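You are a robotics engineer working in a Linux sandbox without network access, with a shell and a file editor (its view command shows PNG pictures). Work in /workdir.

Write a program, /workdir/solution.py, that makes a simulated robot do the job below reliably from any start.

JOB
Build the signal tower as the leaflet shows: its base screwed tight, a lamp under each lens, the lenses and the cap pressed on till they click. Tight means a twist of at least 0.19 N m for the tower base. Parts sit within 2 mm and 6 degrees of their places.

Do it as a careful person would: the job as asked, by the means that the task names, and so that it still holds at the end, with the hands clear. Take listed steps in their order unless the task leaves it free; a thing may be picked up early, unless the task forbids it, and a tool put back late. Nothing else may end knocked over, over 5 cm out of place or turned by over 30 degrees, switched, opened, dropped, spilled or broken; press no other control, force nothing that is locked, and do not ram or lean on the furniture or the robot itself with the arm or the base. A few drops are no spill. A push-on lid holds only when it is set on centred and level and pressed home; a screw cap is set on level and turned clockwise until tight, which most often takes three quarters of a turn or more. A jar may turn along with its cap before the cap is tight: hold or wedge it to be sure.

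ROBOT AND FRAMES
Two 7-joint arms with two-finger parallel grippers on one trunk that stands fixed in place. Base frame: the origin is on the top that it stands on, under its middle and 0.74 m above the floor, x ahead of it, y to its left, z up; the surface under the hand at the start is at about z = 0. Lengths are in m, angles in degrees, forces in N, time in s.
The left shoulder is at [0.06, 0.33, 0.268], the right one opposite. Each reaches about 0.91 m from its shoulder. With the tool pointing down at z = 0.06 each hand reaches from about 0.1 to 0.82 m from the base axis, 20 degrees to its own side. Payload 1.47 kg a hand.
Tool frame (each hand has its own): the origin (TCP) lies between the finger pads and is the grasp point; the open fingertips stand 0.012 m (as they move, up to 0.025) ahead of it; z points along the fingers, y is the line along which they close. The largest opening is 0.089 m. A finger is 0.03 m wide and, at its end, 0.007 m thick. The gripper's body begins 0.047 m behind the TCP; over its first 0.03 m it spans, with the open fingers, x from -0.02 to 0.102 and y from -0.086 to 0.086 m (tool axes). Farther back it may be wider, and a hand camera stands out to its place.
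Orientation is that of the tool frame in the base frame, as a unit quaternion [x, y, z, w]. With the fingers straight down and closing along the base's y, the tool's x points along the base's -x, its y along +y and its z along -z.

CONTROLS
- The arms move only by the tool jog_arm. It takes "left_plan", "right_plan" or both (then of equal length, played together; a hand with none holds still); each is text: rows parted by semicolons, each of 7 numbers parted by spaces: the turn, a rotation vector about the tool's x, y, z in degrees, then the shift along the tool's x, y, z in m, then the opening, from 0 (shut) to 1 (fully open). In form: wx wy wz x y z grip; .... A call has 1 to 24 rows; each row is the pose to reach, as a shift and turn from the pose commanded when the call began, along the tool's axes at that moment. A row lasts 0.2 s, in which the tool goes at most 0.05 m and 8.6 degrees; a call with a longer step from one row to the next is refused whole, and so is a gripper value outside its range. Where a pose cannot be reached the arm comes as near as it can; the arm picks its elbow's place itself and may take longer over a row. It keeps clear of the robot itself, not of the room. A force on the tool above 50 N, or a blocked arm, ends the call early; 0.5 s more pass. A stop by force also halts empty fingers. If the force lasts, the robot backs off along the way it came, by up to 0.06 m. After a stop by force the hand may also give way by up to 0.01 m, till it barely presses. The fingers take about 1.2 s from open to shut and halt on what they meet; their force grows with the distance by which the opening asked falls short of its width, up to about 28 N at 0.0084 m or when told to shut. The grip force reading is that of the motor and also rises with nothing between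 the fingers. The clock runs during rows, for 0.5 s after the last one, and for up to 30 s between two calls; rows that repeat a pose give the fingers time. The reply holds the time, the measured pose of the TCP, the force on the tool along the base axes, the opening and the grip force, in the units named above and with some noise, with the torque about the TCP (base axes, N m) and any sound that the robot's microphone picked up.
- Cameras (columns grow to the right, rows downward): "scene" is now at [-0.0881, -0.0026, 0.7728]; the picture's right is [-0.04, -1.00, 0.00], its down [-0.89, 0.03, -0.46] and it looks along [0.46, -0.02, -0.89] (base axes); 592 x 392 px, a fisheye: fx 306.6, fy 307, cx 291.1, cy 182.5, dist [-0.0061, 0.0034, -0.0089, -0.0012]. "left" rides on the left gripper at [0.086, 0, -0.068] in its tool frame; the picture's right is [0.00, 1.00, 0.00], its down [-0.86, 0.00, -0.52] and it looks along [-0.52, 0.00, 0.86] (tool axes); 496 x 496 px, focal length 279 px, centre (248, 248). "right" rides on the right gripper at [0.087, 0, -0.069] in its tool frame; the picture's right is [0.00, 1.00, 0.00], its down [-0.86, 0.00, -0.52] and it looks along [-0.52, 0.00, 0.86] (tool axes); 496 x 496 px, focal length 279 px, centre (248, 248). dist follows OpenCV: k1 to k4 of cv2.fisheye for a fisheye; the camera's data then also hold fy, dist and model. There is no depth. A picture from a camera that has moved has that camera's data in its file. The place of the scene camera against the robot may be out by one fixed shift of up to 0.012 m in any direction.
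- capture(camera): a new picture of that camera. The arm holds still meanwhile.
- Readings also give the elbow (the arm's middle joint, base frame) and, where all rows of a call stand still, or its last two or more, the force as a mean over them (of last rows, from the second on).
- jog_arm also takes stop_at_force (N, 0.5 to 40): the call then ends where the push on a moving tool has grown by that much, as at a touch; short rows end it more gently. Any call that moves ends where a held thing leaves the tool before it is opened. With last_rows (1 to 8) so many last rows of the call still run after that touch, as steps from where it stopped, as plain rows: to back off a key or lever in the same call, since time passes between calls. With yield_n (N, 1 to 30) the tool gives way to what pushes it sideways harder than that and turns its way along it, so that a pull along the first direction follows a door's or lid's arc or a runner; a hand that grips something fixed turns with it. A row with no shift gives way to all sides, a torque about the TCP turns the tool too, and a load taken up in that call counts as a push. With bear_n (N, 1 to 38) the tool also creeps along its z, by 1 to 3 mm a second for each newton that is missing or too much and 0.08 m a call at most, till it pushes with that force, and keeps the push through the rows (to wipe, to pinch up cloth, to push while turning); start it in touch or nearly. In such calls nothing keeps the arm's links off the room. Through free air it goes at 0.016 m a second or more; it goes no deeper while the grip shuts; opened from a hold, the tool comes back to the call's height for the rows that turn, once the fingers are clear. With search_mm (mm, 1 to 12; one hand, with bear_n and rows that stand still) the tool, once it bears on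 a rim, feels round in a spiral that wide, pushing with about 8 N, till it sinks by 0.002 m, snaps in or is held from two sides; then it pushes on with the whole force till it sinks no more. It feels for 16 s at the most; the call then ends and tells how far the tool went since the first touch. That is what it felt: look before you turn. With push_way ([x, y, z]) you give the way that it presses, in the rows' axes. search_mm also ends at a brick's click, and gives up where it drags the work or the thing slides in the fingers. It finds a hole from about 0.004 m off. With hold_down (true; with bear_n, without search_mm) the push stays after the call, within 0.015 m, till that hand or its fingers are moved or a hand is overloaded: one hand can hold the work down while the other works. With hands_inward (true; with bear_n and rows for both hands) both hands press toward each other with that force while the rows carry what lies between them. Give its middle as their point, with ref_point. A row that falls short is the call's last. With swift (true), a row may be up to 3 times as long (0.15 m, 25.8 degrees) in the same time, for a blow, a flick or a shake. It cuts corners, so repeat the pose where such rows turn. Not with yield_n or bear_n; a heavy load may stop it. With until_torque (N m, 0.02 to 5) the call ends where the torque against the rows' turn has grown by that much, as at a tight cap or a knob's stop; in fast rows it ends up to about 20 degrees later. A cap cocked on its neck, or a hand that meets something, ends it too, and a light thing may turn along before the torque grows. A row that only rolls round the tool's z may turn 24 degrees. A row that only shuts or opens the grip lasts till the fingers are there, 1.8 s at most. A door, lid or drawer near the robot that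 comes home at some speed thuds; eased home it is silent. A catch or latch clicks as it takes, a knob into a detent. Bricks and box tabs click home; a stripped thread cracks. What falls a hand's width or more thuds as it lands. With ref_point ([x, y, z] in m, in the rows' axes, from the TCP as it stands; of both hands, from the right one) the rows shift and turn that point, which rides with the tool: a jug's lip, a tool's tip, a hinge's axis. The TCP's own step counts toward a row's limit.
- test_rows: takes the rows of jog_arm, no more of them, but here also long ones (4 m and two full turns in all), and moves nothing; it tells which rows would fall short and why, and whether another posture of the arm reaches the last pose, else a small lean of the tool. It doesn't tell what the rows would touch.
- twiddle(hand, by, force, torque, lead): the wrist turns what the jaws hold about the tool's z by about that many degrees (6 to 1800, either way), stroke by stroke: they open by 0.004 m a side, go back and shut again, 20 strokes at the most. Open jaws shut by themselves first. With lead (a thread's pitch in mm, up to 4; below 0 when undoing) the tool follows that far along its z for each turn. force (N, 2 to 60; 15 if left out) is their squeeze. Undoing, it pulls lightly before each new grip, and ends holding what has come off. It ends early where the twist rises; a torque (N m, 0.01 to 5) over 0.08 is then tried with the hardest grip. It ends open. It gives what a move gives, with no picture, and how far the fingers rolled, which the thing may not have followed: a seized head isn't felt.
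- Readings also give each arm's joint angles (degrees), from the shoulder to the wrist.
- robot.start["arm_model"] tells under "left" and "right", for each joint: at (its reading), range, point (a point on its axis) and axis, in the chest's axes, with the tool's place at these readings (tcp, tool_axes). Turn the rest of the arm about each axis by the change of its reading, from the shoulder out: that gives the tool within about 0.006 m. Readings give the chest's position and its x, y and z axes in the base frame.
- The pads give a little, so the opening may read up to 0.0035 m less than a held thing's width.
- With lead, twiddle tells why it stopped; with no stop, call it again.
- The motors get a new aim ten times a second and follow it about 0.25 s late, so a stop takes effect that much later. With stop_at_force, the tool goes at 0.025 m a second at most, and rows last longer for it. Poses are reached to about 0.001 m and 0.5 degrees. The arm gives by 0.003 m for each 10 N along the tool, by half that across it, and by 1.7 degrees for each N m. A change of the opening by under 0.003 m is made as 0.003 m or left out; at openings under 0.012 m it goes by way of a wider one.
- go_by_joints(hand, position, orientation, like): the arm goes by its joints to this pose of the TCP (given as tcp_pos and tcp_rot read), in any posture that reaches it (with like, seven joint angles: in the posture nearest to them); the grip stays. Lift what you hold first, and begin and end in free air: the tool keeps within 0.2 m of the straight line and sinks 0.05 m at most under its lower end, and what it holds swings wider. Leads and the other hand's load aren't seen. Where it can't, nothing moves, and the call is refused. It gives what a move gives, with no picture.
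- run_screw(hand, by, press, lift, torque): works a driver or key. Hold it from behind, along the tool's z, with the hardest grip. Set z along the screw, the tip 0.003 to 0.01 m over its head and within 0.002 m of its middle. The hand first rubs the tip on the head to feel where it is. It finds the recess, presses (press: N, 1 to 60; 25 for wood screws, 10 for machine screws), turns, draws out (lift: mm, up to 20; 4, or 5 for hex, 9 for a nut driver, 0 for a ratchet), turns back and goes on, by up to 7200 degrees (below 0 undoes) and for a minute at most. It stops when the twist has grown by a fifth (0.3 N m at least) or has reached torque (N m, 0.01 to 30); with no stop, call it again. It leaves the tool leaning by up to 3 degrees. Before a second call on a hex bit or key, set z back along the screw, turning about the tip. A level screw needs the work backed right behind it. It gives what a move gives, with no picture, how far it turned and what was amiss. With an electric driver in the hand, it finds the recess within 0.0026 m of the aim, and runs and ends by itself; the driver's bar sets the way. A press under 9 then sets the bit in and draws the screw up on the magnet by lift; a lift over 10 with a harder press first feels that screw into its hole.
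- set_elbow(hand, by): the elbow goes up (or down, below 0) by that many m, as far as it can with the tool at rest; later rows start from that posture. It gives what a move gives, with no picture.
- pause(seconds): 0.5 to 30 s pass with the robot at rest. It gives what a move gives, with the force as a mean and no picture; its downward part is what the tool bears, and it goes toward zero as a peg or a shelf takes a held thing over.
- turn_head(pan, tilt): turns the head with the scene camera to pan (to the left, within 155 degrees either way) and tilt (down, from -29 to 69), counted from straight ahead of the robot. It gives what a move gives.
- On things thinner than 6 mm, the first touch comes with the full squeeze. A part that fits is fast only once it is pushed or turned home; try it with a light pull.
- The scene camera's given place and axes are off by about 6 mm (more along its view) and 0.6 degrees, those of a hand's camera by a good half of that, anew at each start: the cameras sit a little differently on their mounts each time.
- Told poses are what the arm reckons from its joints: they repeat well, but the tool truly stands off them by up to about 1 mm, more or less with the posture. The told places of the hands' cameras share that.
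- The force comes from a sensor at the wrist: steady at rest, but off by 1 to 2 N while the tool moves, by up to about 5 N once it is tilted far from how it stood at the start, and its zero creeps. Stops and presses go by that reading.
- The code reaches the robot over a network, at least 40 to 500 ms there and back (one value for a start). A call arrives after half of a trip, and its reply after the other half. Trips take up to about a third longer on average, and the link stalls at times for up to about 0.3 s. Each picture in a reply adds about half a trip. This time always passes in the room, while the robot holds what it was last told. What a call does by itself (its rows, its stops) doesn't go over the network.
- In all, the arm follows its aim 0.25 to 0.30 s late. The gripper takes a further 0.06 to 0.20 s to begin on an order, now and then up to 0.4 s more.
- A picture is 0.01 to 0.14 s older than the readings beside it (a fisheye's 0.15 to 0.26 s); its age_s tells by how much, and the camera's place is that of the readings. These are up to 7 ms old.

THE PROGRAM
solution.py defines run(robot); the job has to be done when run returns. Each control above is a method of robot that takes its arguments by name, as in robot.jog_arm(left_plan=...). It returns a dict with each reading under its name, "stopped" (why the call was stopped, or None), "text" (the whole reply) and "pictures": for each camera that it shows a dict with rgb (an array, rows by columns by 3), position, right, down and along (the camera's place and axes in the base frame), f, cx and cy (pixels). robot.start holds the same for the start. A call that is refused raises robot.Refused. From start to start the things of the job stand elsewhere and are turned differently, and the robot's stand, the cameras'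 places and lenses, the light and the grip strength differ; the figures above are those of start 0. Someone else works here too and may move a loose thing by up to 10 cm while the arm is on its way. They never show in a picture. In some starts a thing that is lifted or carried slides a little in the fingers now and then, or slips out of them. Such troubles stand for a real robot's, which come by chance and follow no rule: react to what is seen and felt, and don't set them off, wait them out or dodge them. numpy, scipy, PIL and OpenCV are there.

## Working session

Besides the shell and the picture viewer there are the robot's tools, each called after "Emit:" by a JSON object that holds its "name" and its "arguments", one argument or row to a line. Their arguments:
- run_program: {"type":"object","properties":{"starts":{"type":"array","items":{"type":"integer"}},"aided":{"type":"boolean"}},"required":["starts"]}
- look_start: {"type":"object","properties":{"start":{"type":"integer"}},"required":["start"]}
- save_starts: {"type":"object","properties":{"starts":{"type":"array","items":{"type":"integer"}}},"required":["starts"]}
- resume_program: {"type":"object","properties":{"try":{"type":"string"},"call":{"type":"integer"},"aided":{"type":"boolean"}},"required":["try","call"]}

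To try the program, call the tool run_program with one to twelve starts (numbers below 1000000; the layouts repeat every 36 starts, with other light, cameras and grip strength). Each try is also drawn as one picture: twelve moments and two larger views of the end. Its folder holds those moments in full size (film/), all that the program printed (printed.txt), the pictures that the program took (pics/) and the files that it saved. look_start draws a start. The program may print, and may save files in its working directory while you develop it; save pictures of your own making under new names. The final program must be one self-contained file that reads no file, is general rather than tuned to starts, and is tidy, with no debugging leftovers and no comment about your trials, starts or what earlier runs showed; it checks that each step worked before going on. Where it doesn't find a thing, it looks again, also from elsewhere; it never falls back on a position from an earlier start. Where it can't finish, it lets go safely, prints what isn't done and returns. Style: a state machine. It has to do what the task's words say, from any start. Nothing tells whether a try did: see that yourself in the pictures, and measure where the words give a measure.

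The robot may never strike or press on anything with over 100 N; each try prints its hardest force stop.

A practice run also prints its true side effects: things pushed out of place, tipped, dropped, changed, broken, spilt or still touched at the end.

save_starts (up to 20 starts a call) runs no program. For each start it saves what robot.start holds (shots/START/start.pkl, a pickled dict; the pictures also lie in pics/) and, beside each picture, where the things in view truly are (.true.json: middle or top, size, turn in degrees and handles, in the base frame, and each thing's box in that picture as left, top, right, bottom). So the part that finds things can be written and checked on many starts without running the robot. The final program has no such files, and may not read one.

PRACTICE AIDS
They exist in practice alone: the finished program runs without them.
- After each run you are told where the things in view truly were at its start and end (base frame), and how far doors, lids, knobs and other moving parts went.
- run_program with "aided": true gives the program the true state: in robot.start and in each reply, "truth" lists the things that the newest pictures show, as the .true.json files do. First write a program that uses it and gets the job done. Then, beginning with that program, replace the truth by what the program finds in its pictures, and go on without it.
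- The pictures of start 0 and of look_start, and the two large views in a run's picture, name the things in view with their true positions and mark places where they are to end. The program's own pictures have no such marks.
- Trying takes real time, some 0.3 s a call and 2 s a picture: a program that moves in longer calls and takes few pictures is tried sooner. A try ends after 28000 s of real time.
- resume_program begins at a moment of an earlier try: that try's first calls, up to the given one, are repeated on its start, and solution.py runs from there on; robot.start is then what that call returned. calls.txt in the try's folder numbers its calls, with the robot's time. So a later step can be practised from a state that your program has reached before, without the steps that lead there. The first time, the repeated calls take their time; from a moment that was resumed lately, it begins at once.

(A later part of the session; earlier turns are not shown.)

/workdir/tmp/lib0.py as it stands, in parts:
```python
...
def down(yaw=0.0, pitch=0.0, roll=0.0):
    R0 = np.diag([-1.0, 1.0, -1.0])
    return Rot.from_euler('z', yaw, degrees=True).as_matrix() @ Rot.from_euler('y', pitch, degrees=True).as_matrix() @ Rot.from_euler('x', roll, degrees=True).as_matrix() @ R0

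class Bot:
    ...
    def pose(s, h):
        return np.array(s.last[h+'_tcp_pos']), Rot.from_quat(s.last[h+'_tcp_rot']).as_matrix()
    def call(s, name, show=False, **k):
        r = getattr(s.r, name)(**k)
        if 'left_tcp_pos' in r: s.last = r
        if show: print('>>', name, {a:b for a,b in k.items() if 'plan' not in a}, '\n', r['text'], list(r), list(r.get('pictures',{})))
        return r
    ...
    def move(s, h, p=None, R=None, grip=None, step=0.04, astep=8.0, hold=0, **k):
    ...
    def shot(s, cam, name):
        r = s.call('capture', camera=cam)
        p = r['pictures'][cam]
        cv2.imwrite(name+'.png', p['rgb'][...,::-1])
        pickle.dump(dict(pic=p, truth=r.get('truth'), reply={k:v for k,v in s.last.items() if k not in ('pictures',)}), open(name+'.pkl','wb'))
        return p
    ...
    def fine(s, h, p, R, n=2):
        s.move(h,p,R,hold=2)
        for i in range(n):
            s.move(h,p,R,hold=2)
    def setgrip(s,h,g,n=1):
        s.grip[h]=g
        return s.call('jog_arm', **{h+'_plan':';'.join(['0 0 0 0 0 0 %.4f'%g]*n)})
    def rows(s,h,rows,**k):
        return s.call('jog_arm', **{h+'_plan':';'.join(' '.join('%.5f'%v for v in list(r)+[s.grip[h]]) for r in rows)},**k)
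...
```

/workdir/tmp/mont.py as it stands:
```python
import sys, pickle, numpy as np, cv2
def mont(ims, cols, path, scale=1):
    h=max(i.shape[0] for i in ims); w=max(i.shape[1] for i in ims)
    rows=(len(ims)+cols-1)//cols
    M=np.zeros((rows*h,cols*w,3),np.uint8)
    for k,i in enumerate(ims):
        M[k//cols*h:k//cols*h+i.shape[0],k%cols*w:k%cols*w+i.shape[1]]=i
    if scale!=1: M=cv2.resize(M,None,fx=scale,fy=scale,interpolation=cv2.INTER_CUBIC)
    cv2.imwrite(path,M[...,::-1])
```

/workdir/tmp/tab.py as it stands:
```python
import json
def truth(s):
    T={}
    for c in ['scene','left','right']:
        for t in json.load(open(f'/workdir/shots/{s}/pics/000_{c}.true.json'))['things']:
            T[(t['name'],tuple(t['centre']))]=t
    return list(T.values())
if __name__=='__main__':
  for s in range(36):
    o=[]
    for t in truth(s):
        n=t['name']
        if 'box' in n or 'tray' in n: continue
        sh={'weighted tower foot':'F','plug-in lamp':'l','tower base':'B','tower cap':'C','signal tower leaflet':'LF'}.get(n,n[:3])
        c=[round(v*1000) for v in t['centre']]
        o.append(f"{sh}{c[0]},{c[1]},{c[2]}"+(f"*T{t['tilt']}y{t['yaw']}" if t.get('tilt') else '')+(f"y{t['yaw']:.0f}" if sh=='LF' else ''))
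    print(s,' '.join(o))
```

```bash
cd /workdir; cut -c1-220 runs/008_start0/printed.txt | head -10
```

```text
turn -69.6 [(-162.0, 0.017), (43.0, 0.042)] t 137.2 p [0.336, -0.0436, 0.0511] F [-1.5, 1.7, 5.5] T [0.09, 0.05, 0.04] gap 0.0496 27.3 stop False []
turn -70.0 [(-162.0, 0.017), (-116.0, 0.04)] t 151.4 p [0.3364, -0.044, 0.0493] F [-1.9, -0.4, 4.5] T [0.04, 0.02, 0.04] gap 0.0496 27.6 stop False []
bear t 163.5 p [0.3359, -0.0425, 0.0487] F [-5.4, 6.6, 18.0] T [0.14, 0.11, -0.06] gap 0.0499 27.8 stop False []
86.2 [(-162.0, 0.017), (-120.0, 0.04)] t 165.2 p [0.336, -0.0425, 0.0487] F [-6.6, 8.9, 21.5] T [0.11, 0.2, 0.02] gap 0.0499 27.1 stop False []
82.3 [(-162.0, 0.017), (-124.0, 0.04)] t 167.5 p [0.336, -0.0426, 0.0486] F [-6.0, 6.6, 20.5] T [0.17, 0.2, 0.01] gap 0.0499 26.9 stop False []
78.2 [(-162.0, 0.017), (-128.0, 0.04)] t 169.7 p [0.3361, -0.0426, 0.0486] F [-6.1, 6.5, 20.5] T [0.19, 0.18, 0.05] gap 0.0499 27.0 stop False []
74.0 [(-162.0, 0.017), (-132.0, 0.04)] t 171.9 p [0.3362, -0.0426, 0.0486] F [-6.5, 6.4, 20.5] T [0.16, 0.16, 0.08] gap 0.0499 27.4 stop False []
70.5 [(-162.0, 0.017), (-136.0, 0.04)] t 174.1 p [0.3362, -0.0427, 0.0485] F [-6.5, 6.4, 20.4] T [0.17, 0.13, 0.14] gap 0.0499 27.6 stop False []
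66.3 [(-162.0, 0.017), (-140.0, 0.04)] t 176.3 p [0.3363, -0.0427, 0.0485] F [-5.6, 5.6, 18.2] T [0.13, 0.19, 0.2] gap 0.0499 26.6 stop False []
62.7 [(-162.0, 0.017), (-143.0, 0.04)] t 178.5 p [0.3363, -0.0428, 0.0484] F [-6.3, 6.3, 20.5] T [0.16, 0.22, 0.23] gap 0.0499 27.5 stop False []
```

```bash
cd /workdir; cat >> tmp/lib0.py <<'E'
def st(b,h,names):
    T=b.call('capture',camera=h)['truth']
    return [(t['name'][-9:],t['centre'],t['tilt']) for t in T if any(n in t['name'] for n in names) and 'tray' not in t['name'] and abs(t['centre'][0]-0.336)<0.03 and abs(t['centre'][1]+0.043)<0.03]
def short(b,h,tag):
    l=b.last
    print(tag,l[h+'_tcp_pos'],l[h+'_ft_force'],l[h+'_finger_gap'],[x[:160] for x in l['text'].split('\n') if not x.startswith(('left_','right_','chest','head','time_s','left joints allow','right joints allow'))])
E
cat tmp/lib0.py > solution.py; cat >> solution.py <<'E'
def run(robot):
    b = Bot(robot); h='left'; b.grip[h]=0.8
    R=down()
    b.move(h,[0.336,-0.043,0.12]); b.move(h,[0.237,0.108,0.12],R,grip=0.4)
    b.fine(h,[0.237,0.108,0.0475],R,1); b.shot(h,'x_0')
    b.setgrip(h,0); short(b,h,'grip')
    b.move(h,[0.237,0.108,0.125],R); b.shot(h,'x_1')
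    b.move(h,[0.336,-0.043,0.125],R)
    b.fine(h,[0.336,-0.043,0.108],R,1); b.shot(h,'x_2')
    for i in range(22):
        b.rows(h,[[0,0,0,0,0,0.001]]*3); short(b,h,'')
        if b.last[h+'_ft_force'][2]>20: break
    print(st(b,h,['lamp']))
    b.setgrip(h,0.4); print(st(b,h,['lamp'])); b.shot(h,'x_3')
    b.move(h,[0.336,-0.043,0.15],R); b.move(h,[0.28,0.25,0.2],R)
    h='right'
    b.move(h,[0.414,-0.286,0.12],R,grip=0.8)
    b.fine(h,[0.414,-0.286,0.036],R,1); b.shot(h,'x_4')
    b.setgrip(h,0); short(b,h,'grip')
    b.move(h,[0.414,-0.286,0.14],R); b.shot(h,'x_5')
    b.move(h,[0.336,-0.043,0.14],R); b.shot(h,'x_6')
    b.fine(h,[0.336,-0.043,0.10],R,1)
    for i in range(22):
        b.rows(h,[[0,0,0,0,0,0.001]]*3); short(b,h,'')
        if b.last[h+'_ft_force'][2]>30: break
    print(st(b,h,['lamp','lens'])); b.shot(h,'x_7')
E
```

```text
(no output)
```

Emit:
{"name": "resume_program", "arguments": {
  "try": "runs/007_start0",
  "call": 46,
  "aided": true
}}

```text
start 0: the program ran to its end; ended at 304 s after 75 calls; force stops 0; side effects: st green is still touched; picture: runs/009_start0/film.png
truly, at the start (base frame, m): weighted tower foot middle [0.337, -0.044, 0.017], turned -162.0 degrees; plug-in lamp middle [0.237, 0.108, 0.02], turned -90.0 degrees; plug-in lamp middle [0.279, 0.094, 0.02], turned -110.0 degrees; plug-in lamp middle [0.421, 0.224, 0.02], turned 151.0 degrees; plug-in lamp middle [0.293, 0.216, 0.02], turned 57.0 degrees; tower base middle [0.233, 0.191, 0.024], turned -155.0 degrees; green lens middle [0.414, -0.286, 0.022], turned 57.0 degrees; blue lens middle [0.25, -0.229, 0.026], turned 90.0 degrees; orange lens middle [0.321, -0.251, 0.026], turned 10.0 degrees; red lens middle [0.25, -0.311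, 0.026], turned 90.0 degrees; tower cap middle [0.344, 0.105, 0.016], turned -103.0 degrees; signal tower leaflet middle [0.564, -0.045, 0.133], turned -90.0 degrees; box of wood screws middle [0.733, 0.076, 0.17], turned -91.0 degrees; lamp tray middle [0.321, 0.15, 0.007], turned -90.0 degrees; lens tray middle [0.291, -0.27, 0.006], turned -90.0 degrees; box of terminals middle [0.748, -0.219, 0.215], turned -90.0 degrees
truly, at the end (base frame, m): weighted tower foot middle [0.336, -0.043, 0.017], turned -165.0 degrees; plug-in lamp middle [0.336, -0.043, 0.066], turned -89.0 degrees; plug-in lamp middle [0.278, 0.095, 0.02], turned -110.0 degrees; plug-in lamp middle [0.421, 0.224, 0.02], turned 151.0 degrees; plug-in lamp middle [0.293, 0.217, 0.02], turned 57.0 degrees; tower base middle [0.336, -0.043, 0.04], turned -155.0 degrees; green lens middle [0.336, -0.043, 0.076], turned 57.0 degrees; blue lens middle [0.25, -0.229, 0.026], turned 90.0 degrees; orange lens middle [0.321, -0.251, 0.026], turned 10.0 degrees; red lens middle [0.25, -0.311, 0.026], turned 90.0 degrees; tower cap middle [0.343, 0.106, 0.016], turned -103.0 degrees; lamp tray middle [0.32, 0.151, 0.007], turned -90.0 degrees; signal tower leaflet middle [0.564, -0.045, 0.133], turned -90.0 degrees; lens tray middle [0.291, -0.27, 0.006], turned -90.0 degrees; orange work t-shirt middle [0.273, 0.469, 0.04], its own corners (two of the hem, then the upper outer ends) [[0.151, 0.472, 0.002], [0.282, 0.481, 0.002], [0.175, 0.356, 0.009], [0.187, 0.533, 0.001]], the middle of its top edge [0.388, 0.443, 0.005], 14% lying open; box of crimp lugs middle [0.738, -0.065, 0.2], turned -91.0 degrees
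0.0179 []
 [0.3358, -0.043, 0.1047] [-0.1, -0.5, 0.1] 0.0179 []
 [0.3358, -0.043, 0.1035] [0.0, -0.5, 0.1] 0.0179 []
 [0.3357, -0.0429, 0.1024] [0.2, -0.5, 0.1] 0.0179 []
 [0.336, -0.0427, 0.1005] [-0.1, -0.4, -0.3] 0.0179 []
 [0.3362, -0.0426, 0.0994] [0.1, -0.4, -0.2] 0.0179 []
 [0.336, -0.0427, 0.0985] [-0.1, -0.6, -0.2] 0.0179 []
 [0.3362, -0.0425, 0.0973] [-0.1, -0.4, 0.0] 0.0179 []
 [0.3362, -0.0425, 0.0974] [-0.1, -0.4, 0.0] 0.0179 []
 [0.3361, -0.0426, 0.0964] [0.0, -0.5, -0.1] 0.0179 []
 [0.3362, -0.0428, 0.0954] [-0.2, -0.6, 0.0] 0.0179 []
 [0.3361, -0.0427, 0.0944] [-0.1, -0.5, 0.2] 0.0179 []
 [0.3363, -0.0429, 0.0942] [-0.2, -0.4, 2.4] 0.0179 []
 [0.3363, -0.043, 0.0941] [-0.9, 0.5, 5.1] 0.0179 []
 [0.3364, -0.043, 0.0941] [-1.5, 1.6, 7.8] 0.0179 []
 [0.3364, -0.0431, 0.094] [-2.3, 2.6, 9.8] 0.0179 []
 [0.3365, -0.0432, 0.094] [-3.1, 3.4, 12.3] 0.0179 []
 [0.3364, -0.0432, 0.0939] [-3.5, 4.1, 14.7] 0.0179 []
 [0.3365, -0.0433, 0.0939] [-4.3, 5.2, 16.8] 0.0179 []
 [0.3364, -0.0432, 0.0938] [-3.4, 4.3, 17.8] 0.0179 []
[('g-in lamp', [0.336, -0.043, 0.066], 0)]
[('g-in lamp', [0.336, -0.043, 0.066], 0)]
grip [0.4143, -0.2859, 0.0358] [-0.1, -0.1, 0.3] 0.0499 []
 [0.3356, -0.043, 0.0987] [-0.2, -0.3, -0.1] 0.0499 []
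 [0.3359, -0.0428, 0.0977] [-0.1, 0.0, -0.3] 0.0499 []
 [0.3359, -0.0428, 0.0977] [0.1, -0.1, -0.2] 0.0499 []
 [0.336, -0.0428, 0.0961] [-0.5, -0.1, -0.3] 0.0499 []
 [0.3358, -0.0427, 0.0951] [-0.1, 0.0, -0.3] 0.0499 []
 [0.3358, -0.0429, 0.0939] [-0.4, -0.1, -0.3] 0.0499 []
 [0.336, -0.0427, 0.0928] [-0.6, 0.0, 0.0] 0.0499 []
 [0.336, -0.0429, 0.0918] [-0.1, -0.1, 0.0] 0.0499 []
 [0.3363, -0.0427, 0.0913] [-0.3, -0.4, 2.2] 0.0499 []
 [0.3362, -0.0427, 0.0912] [-1.3, -1.0, 4.5] 0.0499 []
 [0.3364, -0.0425, 0.0912] [-2.9, -2.7, 8.5] 0.0499 []
 [0.3365, -0.0424, 0.0911] [-2.9, -4.3, 12.1] 0.0499 []
 [0.3366, -0.0423, 0.091] [-4.3, -5.8, 15.8] 0.0499 []
 [0.3363, -0.043, 0.0901] [-8.2, -7.9, 19.3] 0.0499 ['heard: snap']
 [0.3364, -0.043, 0.09] [-9.7, -9.4, 23.2] 0.0499 []
 [0.3366, -0.0427, 0.0893] [-9.2, -9.3, 24.2] 0.0499 []
 [0.3368, -0.0427, 0.0888] [-9.7, -9.5, 24.5] 0.0499 []
 [0.3372, -0.0429, 0.087] [-6.6, -7.8, 20.6] 0.0499 []
 [0.3373, -0.0428, 0.0869] [-8.6, -9.3, 25.1] 0.0499 []
 [0.3377, -0.0429, 0.0848] [-5.4, -7.4, 20.0] 0.0499 []
 [0.3377, -0.0428, 0.0847] [-6.5, -9.4, 24.3] 0.0499 []
 [0.3378, -0.0428, 0.0847] [-6.3, -9.2, 24.2] 0.0499 []
[('g-in lamp', [0.336, -0.043, 0.066], 0), ('reen lens', [0.336, -0.043, 0.076], 0)]
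```

```bash
cd /workdir; d=$(ls -d runs/* | tail -1); cut -c1-220 $d/printed.txt | head -30;  python3 -c "
import sys; sys.path.insert(0,'tmp')
from mont import *
d='$d/'
mont([cv2.imread(d+f'x_{i}.png')[...,::-1] for i in range(8)],4,'tmp/a.png',1)
"
```

```text
grip [0.2371, 0.1085, 0.048] [-0.1, -0.3, 0.0] 0.0179 []
 [0.3357, -0.043, 0.1065] [0.0, -0.2, 0.0] 0.0179 []
 [0.3357, -0.0429, 0.1051] [0.1, -0.3, 0.1] 0.0179 []
 [0.3358, -0.043, 0.1046] [0.0, -0.5, 0.3] 0.0179 []
 [0.3358, -0.043, 0.1047] [-0.1, -0.5, 0.1] 0.0179 []
 [0.3358, -0.043, 0.1035] [0.0, -0.5, 0.1] 0.0179 []
 [0.3357, -0.0429, 0.1024] [0.2, -0.5, 0.1] 0.0179 []
 [0.336, -0.0427, 0.1005] [-0.1, -0.4, -0.3] 0.0179 []
 [0.3362, -0.0426, 0.0994] [0.1, -0.4, -0.2] 0.0179 []
 [0.336, -0.0427, 0.0985] [-0.1, -0.6, -0.2] 0.0179 []
 [0.3362, -0.0425, 0.0973] [-0.1, -0.4, 0.0] 0.0179 []
 [0.3362, -0.0425, 0.0974] [-0.1, -0.4, 0.0] 0.0179 []
 [0.3361, -0.0426, 0.0964] [0.0, -0.5, -0.1] 0.0179 []
 [0.3362, -0.0428, 0.0954] [-0.2, -0.6, 0.0] 0.0179 []
 [0.3361, -0.0427, 0.0944] [-0.1, -0.5, 0.2] 0.0179 []
 [0.3363, -0.0429, 0.0942] [-0.2, -0.4, 2.4] 0.0179 []
 [0.3363, -0.043, 0.0941] [-0.9, 0.5, 5.1] 0.0179 []
 [0.3364, -0.043, 0.0941] [-1.5, 1.6, 7.8] 0.0179 []
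 [0.3364, -0.0431, 0.094] [-2.3, 2.6, 9.8] 0.0179 []
 [0.3365, -0.0432, 0.094] [-3.1, 3.4, 12.3] 0.0179 []
 [0.3364, -0.0432, 0.0939] [-3.5, 4.1, 14.7] 0.0179 []
 [0.3365, -0.0433, 0.0939] [-4.3, 5.2, 16.8] 0.0179 []
 [0.3364, -0.0432, 0.0938] [-3.4, 4.3, 17.8] 0.0179 []
[('g-in lamp', [0.336, -0.043, 0.066], 0)]
[('g-in lamp', [0.336, -0.043, 0.066], 0)]
grip [0.4143, -0.2859, 0.0358] [-0.1, -0.1, 0.3] 0.0499 []
 [0.3356, -0.043, 0.0987] [-0.2, -0.3, -0.1] 0.0499 []
 [0.3359, -0.0428, 0.0977] [-0.1, 0.0, -0.3] 0.0499 []
 [0.3359, -0.0428, 0.0977] [0.1, -0.1, -0.2] 0.0499 []
 [0.336, -0.0428, 0.0961] [-0.5, -0.1, -0.3] 0.0499 []
```

View /workdir/tmp/a.png

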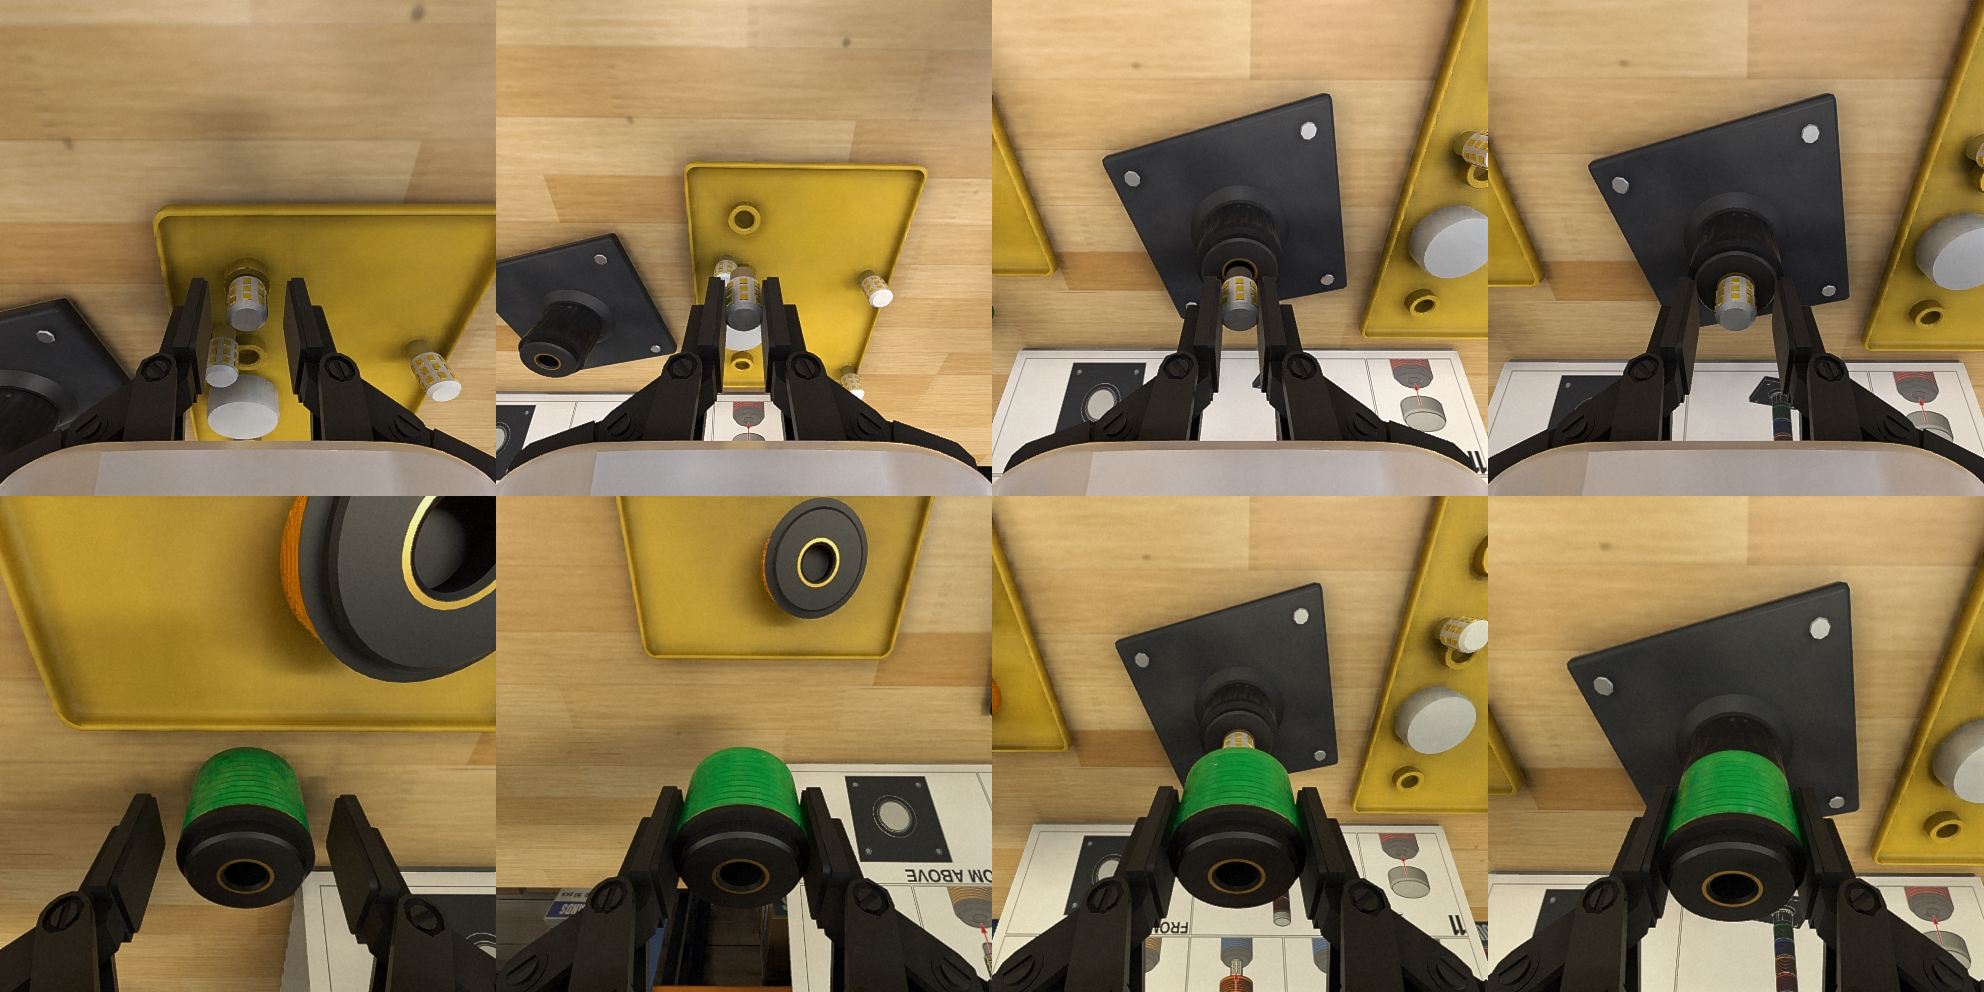

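```bash
cd /workdir
grep -n capture runs/009_start0/calls.txt | tail -12 | tr '\n' ';'
cat tmp/lib0.py > solution.py; cat >> solution.py <<'E'
def run(robot):
    b = Bot(robot); h='left'; b.grip[h]=0
    R=down(); P=np.array([0.3361,-0.0427,0])
    for off in [(0.001,0),(0.0015,0),(0.002,0),(-0.0015,0),(0,0.0015),(0,-0.0015),(0.003,0),(0,0.004),(-0.003,-0.003)]:
        q=P+[off[0],off[1],0]
        b.fine(h,q+[0,0,0.108],R,1)
        b.move(h,q+[0,0,0.092],R,step=0.002,stop_at_force=4); short(b,h,f'{off} touch') if not b.last['stopped'] else print(off,'touch',b.last[h+'_tcp_pos'],b.last[h+'_ft_force'])
        if b.last[h+'_tcp_pos'][2]>0.096:
            t=b.last['time_s']
            b.rows(h,[[0]*6]*3,bear_n=8,search_mm=6); short(b,h,'   search %.1f'%(b.last['time_s']-t))
        b.move(h,np.array(b.last[h+'_tcp_pos'])*[1,1,0]+[0,0,0.108],R)
    print(st(b,h,['lamp','base','foot']))
E
```

```text
46:46 195.5 s capture;51:51 202.9 s capture;54:54 206.5 s capture;58:58 211.9 s capture;81:81 245.5 s capture;83:83 248.3 s capture;84:84 248.8 s capture;90:90 258.9 s capture;93:93 263.2 s capture;95:95 266.1 s capture;120:120 302.8 s capture;121:121 303.3 s capture;
```

Emit:
{"name": "resume_program", "arguments": {
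  "try": "runs/009_start0",
  "call": 58,
  "aided": true
}}

```text
start 0: the program ran to its end; ended at 316 s after 45 calls; force stops 0; side effects: st lamp0 is still touched; picture: runs/010_start0/film.png
truly, at the start (base frame, m): weighted tower foot middle [0.337, -0.044, 0.017], turned -162.0 degrees; plug-in lamp middle [0.237, 0.108, 0.02], turned -90.0 degrees; plug-in lamp middle [0.279, 0.094, 0.02], turned -110.0 degrees; plug-in lamp middle [0.421, 0.224, 0.02], turned 151.0 degrees; plug-in lamp middle [0.293, 0.216, 0.02], turned 57.0 degrees; tower base middle [0.233, 0.191, 0.024], turned -155.0 degrees; green lens middle [0.414, -0.286, 0.022], turned 57.0 degrees; blue lens middle [0.25, -0.229, 0.026], turned 90.0 degrees; orange lens middle [0.321, -0.251, 0.026], turned 10.0 degrees; red lens middle [0.25, -0.311, 0.026], turned 90.0 degrees; tower cap middle [0.344, 0.105, 0.016], turned -103.0 degrees; signal tower leaflet middle [0.564, -0.045, 0.133], turned -90.0 degrees; box of wood screws middle [0.733, 0.076, 0.17], turned -91.0 degrees; lamp tray middle [0.321, 0.15, 0.007], turned -90.0 degrees; lens tray middle [0.291, -0.27, 0.006], turned -90.0 degrees; box of terminals middle [0.748, -0.219, 0.215], turned -90.0 degrees
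truly, at the end (base frame, m): weighted tower foot middle [0.336, -0.043, 0.017], turned -165.0 degrees; plug-in lamp middle [0.336, -0.043, 0.081], turned -90.0 degrees; plug-in lamp middle [0.278, 0.095, 0.02], turned -110.0 degrees; plug-in lamp middle [0.421, 0.224, 0.02], turned 151.0 degrees; plug-in lamp middle [0.293, 0.217, 0.02], turned 57.0 degrees; tower base middle [0.336, -0.043, 0.04], turned -155.0 degrees; green lens middle [0.414, -0.286, 0.022], turned 57.0 degrees; blue lens middle [0.25, -0.229, 0.026], turned 90.0 degrees; orange lens middle [0.321, -0.251, 0.026], turned 10.0 degrees; red lens middle [0.25, -0.311, 0.026], turned 90.0 degrees; tower cap middle [0.343, 0.106, 0.016], turned -103.0 degrees; lamp tray middle [0.32, 0.151, 0.007], turned -90.0 degrees; signal tower leaflet middle [0.564, -0.045, 0.133], turned -90.0 degrees; lens tray middle [0.291, -0.27, 0.006], turned -90.0 degrees; box of crimp lugs middle [0.738, -0.065, 0.2], turned -91.0 degrees; box of wood screws middle [0.733, 0.076, 0.17], turned -91.0 degrees
s now the measured one']
(0.0015, 0) touch [0.3371, -0.0434, 0.1032] [-0.4, 0.2, 0.9]
   search 7.9 [0.3343, -0.043, 0.0938] [-0.1, -0.6, 1.0] 0.0179 ['the left tool went since the first touch: [-0.0031, 0.0006, -0.0093]', 'stopped in row 3 (left hand): it sank and bears again, or is held from two sides; the commanded pose is now the measured one']
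(0.002, 0) touch [0.3381, -0.0432, 0.1033] [-0.3, -0.2, 0.5]
   search 8.2 [0.3352, -0.0427, 0.0935] [-0.4, -0.2, 1.0] 0.0179 ['the left tool went since the first touch: [-0.0029, 0.0006, -0.0096]', 'stopped in row 3 (left hand): it sank and bears again, or is held from two sides; the commanded pose is now the measured one']
(-0.0015, 0) touch [0.3351, -0.0429, 0.0937] [0.7, -0.7, 1.0]
(0, 0.0015) touch [0.3357, -0.0416, 0.1021] [-0.6, -1.0, 0.5]
   search 2.7 [0.336, -0.0425, 0.0935] [-1.0, -0.7, 1.4] 0.0179 ['the left tool went since the first touch: [0.0006, -0.0001, -0.0073]', 'stopped in row 3 (left hand): it sank and bears again, or is held from two sides; the commanded pose is now the measured one']
(0, -0.0015) touch [0.3359, -0.0437, 0.1016] [-0.3, 0.0, 0.8]
   search 3.1 [0.3353, -0.0424, 0.0934] [-0.1, -0.4, 1.3] 0.0179 ['the left tool went since the first touch: [-0.0005, 0.0012, -0.0079]', 'stopped in row 3 (left hand): it sank and bears again, or is held from two sides; the commanded pose is now the measured one']
(0.003, 0) touch [0.3388, -0.0431, 0.1033] [-0.1, -0.8, 0.6]
   search 4.8 [0.3358, -0.0424, 0.0936] [-0.6, -1.0, 1.5] 0.0179 ['the left tool went since the first touch: [-0.003, 0.0008, -0.0098]', 'stopped in row 3 (left hand): it sank and bears again, or is held from two sides; the commanded pose is now the measured one']
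(0, 0.004) touch [0.336, -0.0389, 0.1033] [0.0, -0.4, 0.6]
   search 6.7 [0.3351, -0.0432, 0.0934] [0.1, -0.3, 1.1] 0.0179 ['the left tool went since the first touch: [-0.0011, -0.0038, -0.0099]', 'stopped in row 3 (left hand): it sank and bears again, or is held from two sides; the commanded pose is now the measured one']
(-0.003, -0.003) touch [0.3336, -0.0458, 0.1035] [-0.1, -0.1, 0.5]
   search 6.1 [0.336, -0.0428, 0.0933] [-0.4, 0.2, 1.5] 0.0179 ['the left tool went since the first touch: [0.0022, 0.0039, -0.01]', 'stopped in row 3 (left hand): it sank and bears again, or is held from two sides; the commanded pose is now the measured one']
[('ower foot', [0.336, -0.043, 0.017], 0), ('g-in lamp', [0.336, -0.043, 0.081], 0), ('ower base', [0.336, -0.043, 0.04], 0)]
```

```bash
cd /workdir; d=$(ls -d runs/* | tail -1); wc $d/printed.txt
cat tmp/lib0.py > solution.py; cat >> solution.py <<'E'
def run(robot):
    b = Bot(robot); h='right'; b.grip[h]=0
    R=down(); P=np.array([0.336,-0.0428,0])
    for off in [(0.001,0),(0.0015,0),(0.002,0),(-0.002,0),(0,0.002),(0.003,0),(0,0.004),(-0.003,-0.003)]:
        q=P+[off[0],off[1],0]
        b.fine(h,q+[0,0,0.102],R,1)
        b.move(h,q+[0,0,0.085],R,step=0.002,stop_at_force=4); print(off,'touch',b.last[h+'_tcp_pos'],b.last[h+'_ft_force'])
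        t=b.last['time_s']
        b.rows(h,[[0]*6]*3,bear_n=8,search_mm=6); short(b,h,'   search %.1f'%(b.last['time_s']-t))
        b.move(h,np.array(b.last[h+'_tcp_pos'])*[1,1,0]+[0,0,0.102],R)
    print(st(b,h,['lamp','base','foot','lens']))
E
```

```text
  18  459 2801 runs/010_start0/printed.txt
```

Emit:
{"name": "resume_program", "arguments": {
  "try": "runs/009_start0",
  "call": 95,
  "aided": true
}}

```text
start 0: the program ran to its end; ended at 377 s after 41 calls; force stops 1, the hardest at 50 N; side effects: st green is still touched; picture: runs/011_start0/film.png
truly, at the start (base frame, m): weighted tower foot middle [0.337, -0.044, 0.017], turned -162.0 degrees; plug-in lamp middle [0.237, 0.108, 0.02], turned -90.0 degrees; plug-in lamp middle [0.279, 0.094, 0.02], turned -110.0 degrees; plug-in lamp middle [0.421, 0.224, 0.02], turned 151.0 degrees; plug-in lamp middle [0.293, 0.216, 0.02], turned 57.0 degrees; tower base middle [0.233, 0.191, 0.024], turned -155.0 degrees; green lens middle [0.414, -0.286, 0.022], turned 57.0 degrees; blue lens middle [0.25, -0.229, 0.026], turned 90.0 degrees; orange lens middle [0.321, -0.251, 0.026], turned 10.0 degrees; red lens middle [0.25, -0.311, 0.026], turned 90.0 degrees; tower cap middle [0.344, 0.105, 0.016], turned -103.0 degrees; signal tower leaflet middle [0.564, -0.045, 0.133], turned -90.0 degrees; box of wood screws middle [0.733, 0.076, 0.17], turned -91.0 degrees; lamp tray middle [0.321, 0.15, 0.007], turned -90.0 degrees; lens tray middle [0.291, -0.27, 0.006], turned -90.0 degrees; box of terminals middle [0.748, -0.219, 0.215], turned -90.0 degrees
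truly, at the end (base frame, m): weighted tower foot middle [0.321, -0.061, 0.017], turned -170.0 degrees; plug-in lamp middle [0.321, -0.061, 0.067], turned -101.0 degrees; plug-in lamp middle [0.278, 0.095, 0.02], turned -110.0 degrees; plug-in lamp middle [0.421, 0.224, 0.02], turned 151.0 degrees; plug-in lamp middle [0.293, 0.217, 0.02], turned 57.0 degrees; tower base middle [0.321, -0.061, 0.04], turned -160.0 degrees; green lens middle [0.325, -0.048, 0.101], turned 51.0 degrees; blue lens middle [0.25, -0.229, 0.026], turned 90.0 degrees; orange lens middle [0.321, -0.251, 0.026], turned 10.0 degrees; red lens middle [0.25, -0.311, 0.026], turned 90.0 degrees; tower cap middle [0.343, 0.106, 0.016], turned -103.0 degrees; lamp tray middle [0.32, 0.151, 0.007], turned -90.0 degrees; signal tower leaflet middle [0.564, -0.045, 0.133], turned -90.0 degrees; lens tray middle [0.291, -0.27, 0.006], turned -90.0 degrees; orange work t-shirt middle [0.273, 0.469, 0.04], its own corners (two of the hem, then the upper outer ends) [[0.151, 0.472, 0.002], [0.282, 0.481, 0.002], [0.175, 0.356, 0.009], [0.187, 0.533, 0.001]], the middle of its top edge [0.388, 0.443, 0.005], 14% lying open; box of crimp lugs middle [0.738, -0.065, 0.2], turned -91.0 degrees
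ht tool went since the first touch: [-0.0017, -0.001, 0.0002]', 'stopped in row 3 (right hand): it sank and bears again, or is held from two sides; the commanded pose is now the measured one']
(0.002, 0) touch [0.3374, -0.0426, 0.0935] [-0.1, 0.1, 0.0]
   search 7.9 [0.3274, -0.0611, 0.0754] [-4.2, -3.3, 6.4] 0.0493 ['the right tool went since the first touch: [-0.0099, -0.0187, -0.0155]', 'heard: snap', 'stops so far: 1, the hardest at 50 N', 'stopped in row 3 (right hand): the force on the tool passed its limit at 50 N (the readings are from after the stop); the commanded pose is now the measured one']
(-0.002, 0) touch [0.3343, -0.0434, 0.0994] [-1.7, -3.1, 0.8]
   search 5.0 [0.3301, -0.049, 0.0822] [-0.6, -0.2, 1.0] 0.0493 ['the right tool went since the first touch: [-0.0037, -0.0058, -0.0156]', 'stops so far: 1, the hardest at 50 N', 'stopped in row 3 (right hand): it sank and bears again, or is held from two sides; the commanded pose is now the measured one']
(0, 0.002) touch [0.3366, -0.042, 0.0999] [-1.3, -3.1, 2.3]
   search 5.4 [0.3335, -0.0472, 0.083] [-0.2, -0.6, 1.0] 0.0493 ['the right tool went since the first touch: [-0.0034, -0.0063, -0.0166]', 'stops so far: 1, the hardest at 50 N', 'stopped in row 3 (right hand): it sank and bears again, or is held from two sides; the commanded pose is now the measured one']
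(0.003, 0) touch [0.3393, -0.0431, 0.0931] [-1.1, -0.9, 1.6]
   search 3.5 [0.3361, -0.0479, 0.0826] [-0.7, -0.2, 0.5] 0.0493 ['the right tool went since the first touch: [-0.0024, -0.0038, -0.008]', 'stops so far: 1, the hardest at 50 N', 'stopped in row 3 (right hand): it sank and bears again, or is held from two sides; the commanded pose is now the measured one']
(0, 0.004) touch [0.3357, -0.0393, 0.0939] [-0.9, -0.8, 1.3]
   search 4.0 [0.3323, -0.0462, 0.0824] [-1.3, -0.5, 1.1] 0.0493 ['the right tool went since the first touch: [-0.0029, -0.0055, -0.0094]', 'stops so far: 1, the hardest at 50 N', 'stopped in row 3 (right hand): it sank and bears again, or is held from two sides; the commanded pose is now the measured one']
(-0.003, -0.003) touch [0.3323, -0.0458, 0.0856] [-1.3, -1.0, 0.6]
   search 17.5 [0.3295, -0.0476, 0.0831] [-6.3, -1.2, 7.6] 0.0493 ['the right tool went since the first touch: [-0.0031, -0.001, 0.0]', 'stops so far: 1, the hardest at 50 N']
[('ower foot', [0.321, -0.061, 0.017], 0), ('g-in lamp', [0.321, -0.061, 0.066], 4), ('ower base', [0.321, -0.061, 0.04], 0), ('reen lens', [0.325, -0.048, 0.101], 3)]
```

```bash
cd /workdir; head -3 runs/010_start0/printed.txt | cut -c1-200; head -5 runs/011_start0/printed.txt | cut -c1-250
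```

```text
(0.001, 0) touch [0.3364, -0.0431, 0.1018] [-0.3, -0.1, 0.1]
   search 8.6 [0.3331, -0.0428, 0.0945] [-2.7, -0.2, 1.5] 0.0179 ['the left tool went since the first touch: [-0.0035, 0.0005, 0.0004]', 'stopped in row 3 (left hand): it sank and bears again, or is h
(0.0015, 0) touch [0.3371, -0.0434, 0.1032] [-0.4, 0.2, 0.9]
(0.001, 0) touch [0.3365, -0.043, 0.0915] [-1.5, -0.4, 1.2]
   search 8.2 [0.3358, -0.0435, 0.0901] [1.4, 3.6, -0.7] 0.0496 ['the right tool went since the first touch: [-0.0011, -0.0007, -0.0011]', 'heard: snap', 'stopped in row 3 (right hand): it sank and bears again, or is held from two sides; the commande
(0.0015, 0) touch [0.3371, -0.0428, 0.0913] [-1.5, -0.5, 1.5]
   search 8.0 [0.3358, -0.0436, 0.0913] [0.5, 0.1, 2.4] 0.0496 ['the right tool went since the first touch: [-0.0017, -0.001, 0.0002]', 'stopped in row 3 (right hand): it sank and bears again, or is held from two sides; the commanded pose is now the 
(0.002, 0) touch [0.3374, -0.0426, 0.0935] [-0.1, 0.1, 0.0]
```

```bash
cd /workdir
python3 - <<'E'
import pickle,numpy as np
A=[]
for s in range(36):
    d=pickle.load(open(f'shots/{s}/start.pkl','rb'))
    A.append(d['left_tcp_pos']+d['right_tcp_pos']+d['left_joint angles']+d['right_joint angles']+d['left_tcp_rot']+d['right_tcp_rot']+[d['pictures']['left']['f'],d['pictures']['right']['f']])
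    if s in (2,4,8,13,25): print(s,d['left_joint angles'],d['right_joint angles'])
A=np.array(A); np.set_printoptions(suppress=True,linewidth=200,precision=3); print(A.min(0)); print(A.max(0))
E
cat tmp/lib0.py > solution.py; cat >> solution.py <<'E'
def run(robot):
    b = Bot(robot)
    LOG=open('log.txt','w')
    T={}
    def note(r):
        for t in r: T[(t['name'],tuple(t['centre']))]=t
    note(robot.start['truth'])
    def go(h,p,R,name):
        b.move(h,p,R,hold=2)
        e=np.linalg.norm(b.pose(h)[0]-p)
        print(name,round(e,4),b.last[h+'_joint angles'],[x[:200] for x in b.last['text'].split('\n') if not x.startswith(('left_','right_','chest','head','time_s'))],file=LOG)
        b.shot(h,'d_'+name)
    b.move('right',[0.30,-0.36,0.28]); b.move('left',[0.30,0.36,0.28])
    F=np.array([t['centre'] for t in T.values() if 'foot' in t['name']][0])*[1,1,0]
    for h,s in (('left',1),('right',-1)):
        go(h,[0.27,0.22*s,0.30],down(),h+'_s0')
        go(h,[0.36,0.26*s,0.27],down(0,15),h+'_s1')
        go(h,[0.25,0.10*s,0.27],down(0,10),h+'_s2')
        for k,(yaw,dx,z) in enumerate([(0,0,0.16),(-70*s,0.0,0.11),(-120*s,-0.04,0.13),(30*s,0.0,0.10)]):
            R=down(yaw)
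            go(h,F+[0,0,z]+R@[dx,0,0],R,f'{h}_f{k}')
        b.move(h,F+[0,0,0.14],down())
        names=['tower base','tower cap','plug-in lamp'] if s>0 else ['green lens','orange lens']
        for k,t in enumerate([t for t in T.values() if t['name'] in names]):
            c=np.array(t['centre'])*[1,1,0]
            if c[0]<0.22: R=down(80*s)
            else: R=down()
            go(h,c+[0,0,0.10]+R@[-0.05,0,0],R,f'{h}_p{k}')
        b.move(h,[0.33,0.2*s,0.2],down()); b.move(h,[0.30,0.36*s,0.28])
    pickle.dump(list(T.values()),open('truth.pkl','wb'))
E
```

```text
2 [72.0, -42.6, -43.8, 132.0, -28.2, 82.6, -139.2] [42.1, -8.1, -13.4, 118.7, -2.0, 69.2, -150.5]
4 [59.6, -35.1, -32.8, 122.1, -18.2, 88.5, -147.9] [45.5, -14.2, -7.1, 116.5, -1.8, 77.6, -140.9]
8 [-48.4, -25.0, 17.5, 121.6, 7.4, 82.4, 146.6] [10.0, 19.3, 27.9, 92.3, -9.4, 70.8, -140.3]
13 [71.4, -57.6, -37.0, 127.6, -31.2, 101.9, -137.7] [-74.1, 48.4, 95.8, 110.0, -48.9, 81.0, -145.1]
25 [-65.6, -17.7, 42.8, 117.8, 12.2, 75.6, 152.6] [26.7, -1.8, 5.4, 111.6, 0.2, 70.2, -148.0]
[   0.339    0.046    0.244    0.359   -0.339    0.216  -65.6    -66.3    -64.1    114.5    -48.1     66.    -158.4    -74.1    -47.9    -67.4     87.1    -48.9     67.4   -153.9     -0.002    1.
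   -0.001   -0.001   -0.002    1.      -0.001    0.     279.3    279.3  ]
[   0.489    0.487    0.352    0.55     0.02     0.348   88.7     -3.7     42.8    133.5     12.2    104.5    154.5     99.      48.4     95.8    130.6      0.2     84.3   -137.4      0.002    1.
    0.001    0.001    0.002    1.       0.002    0.001  279.3    279.3  ]
```

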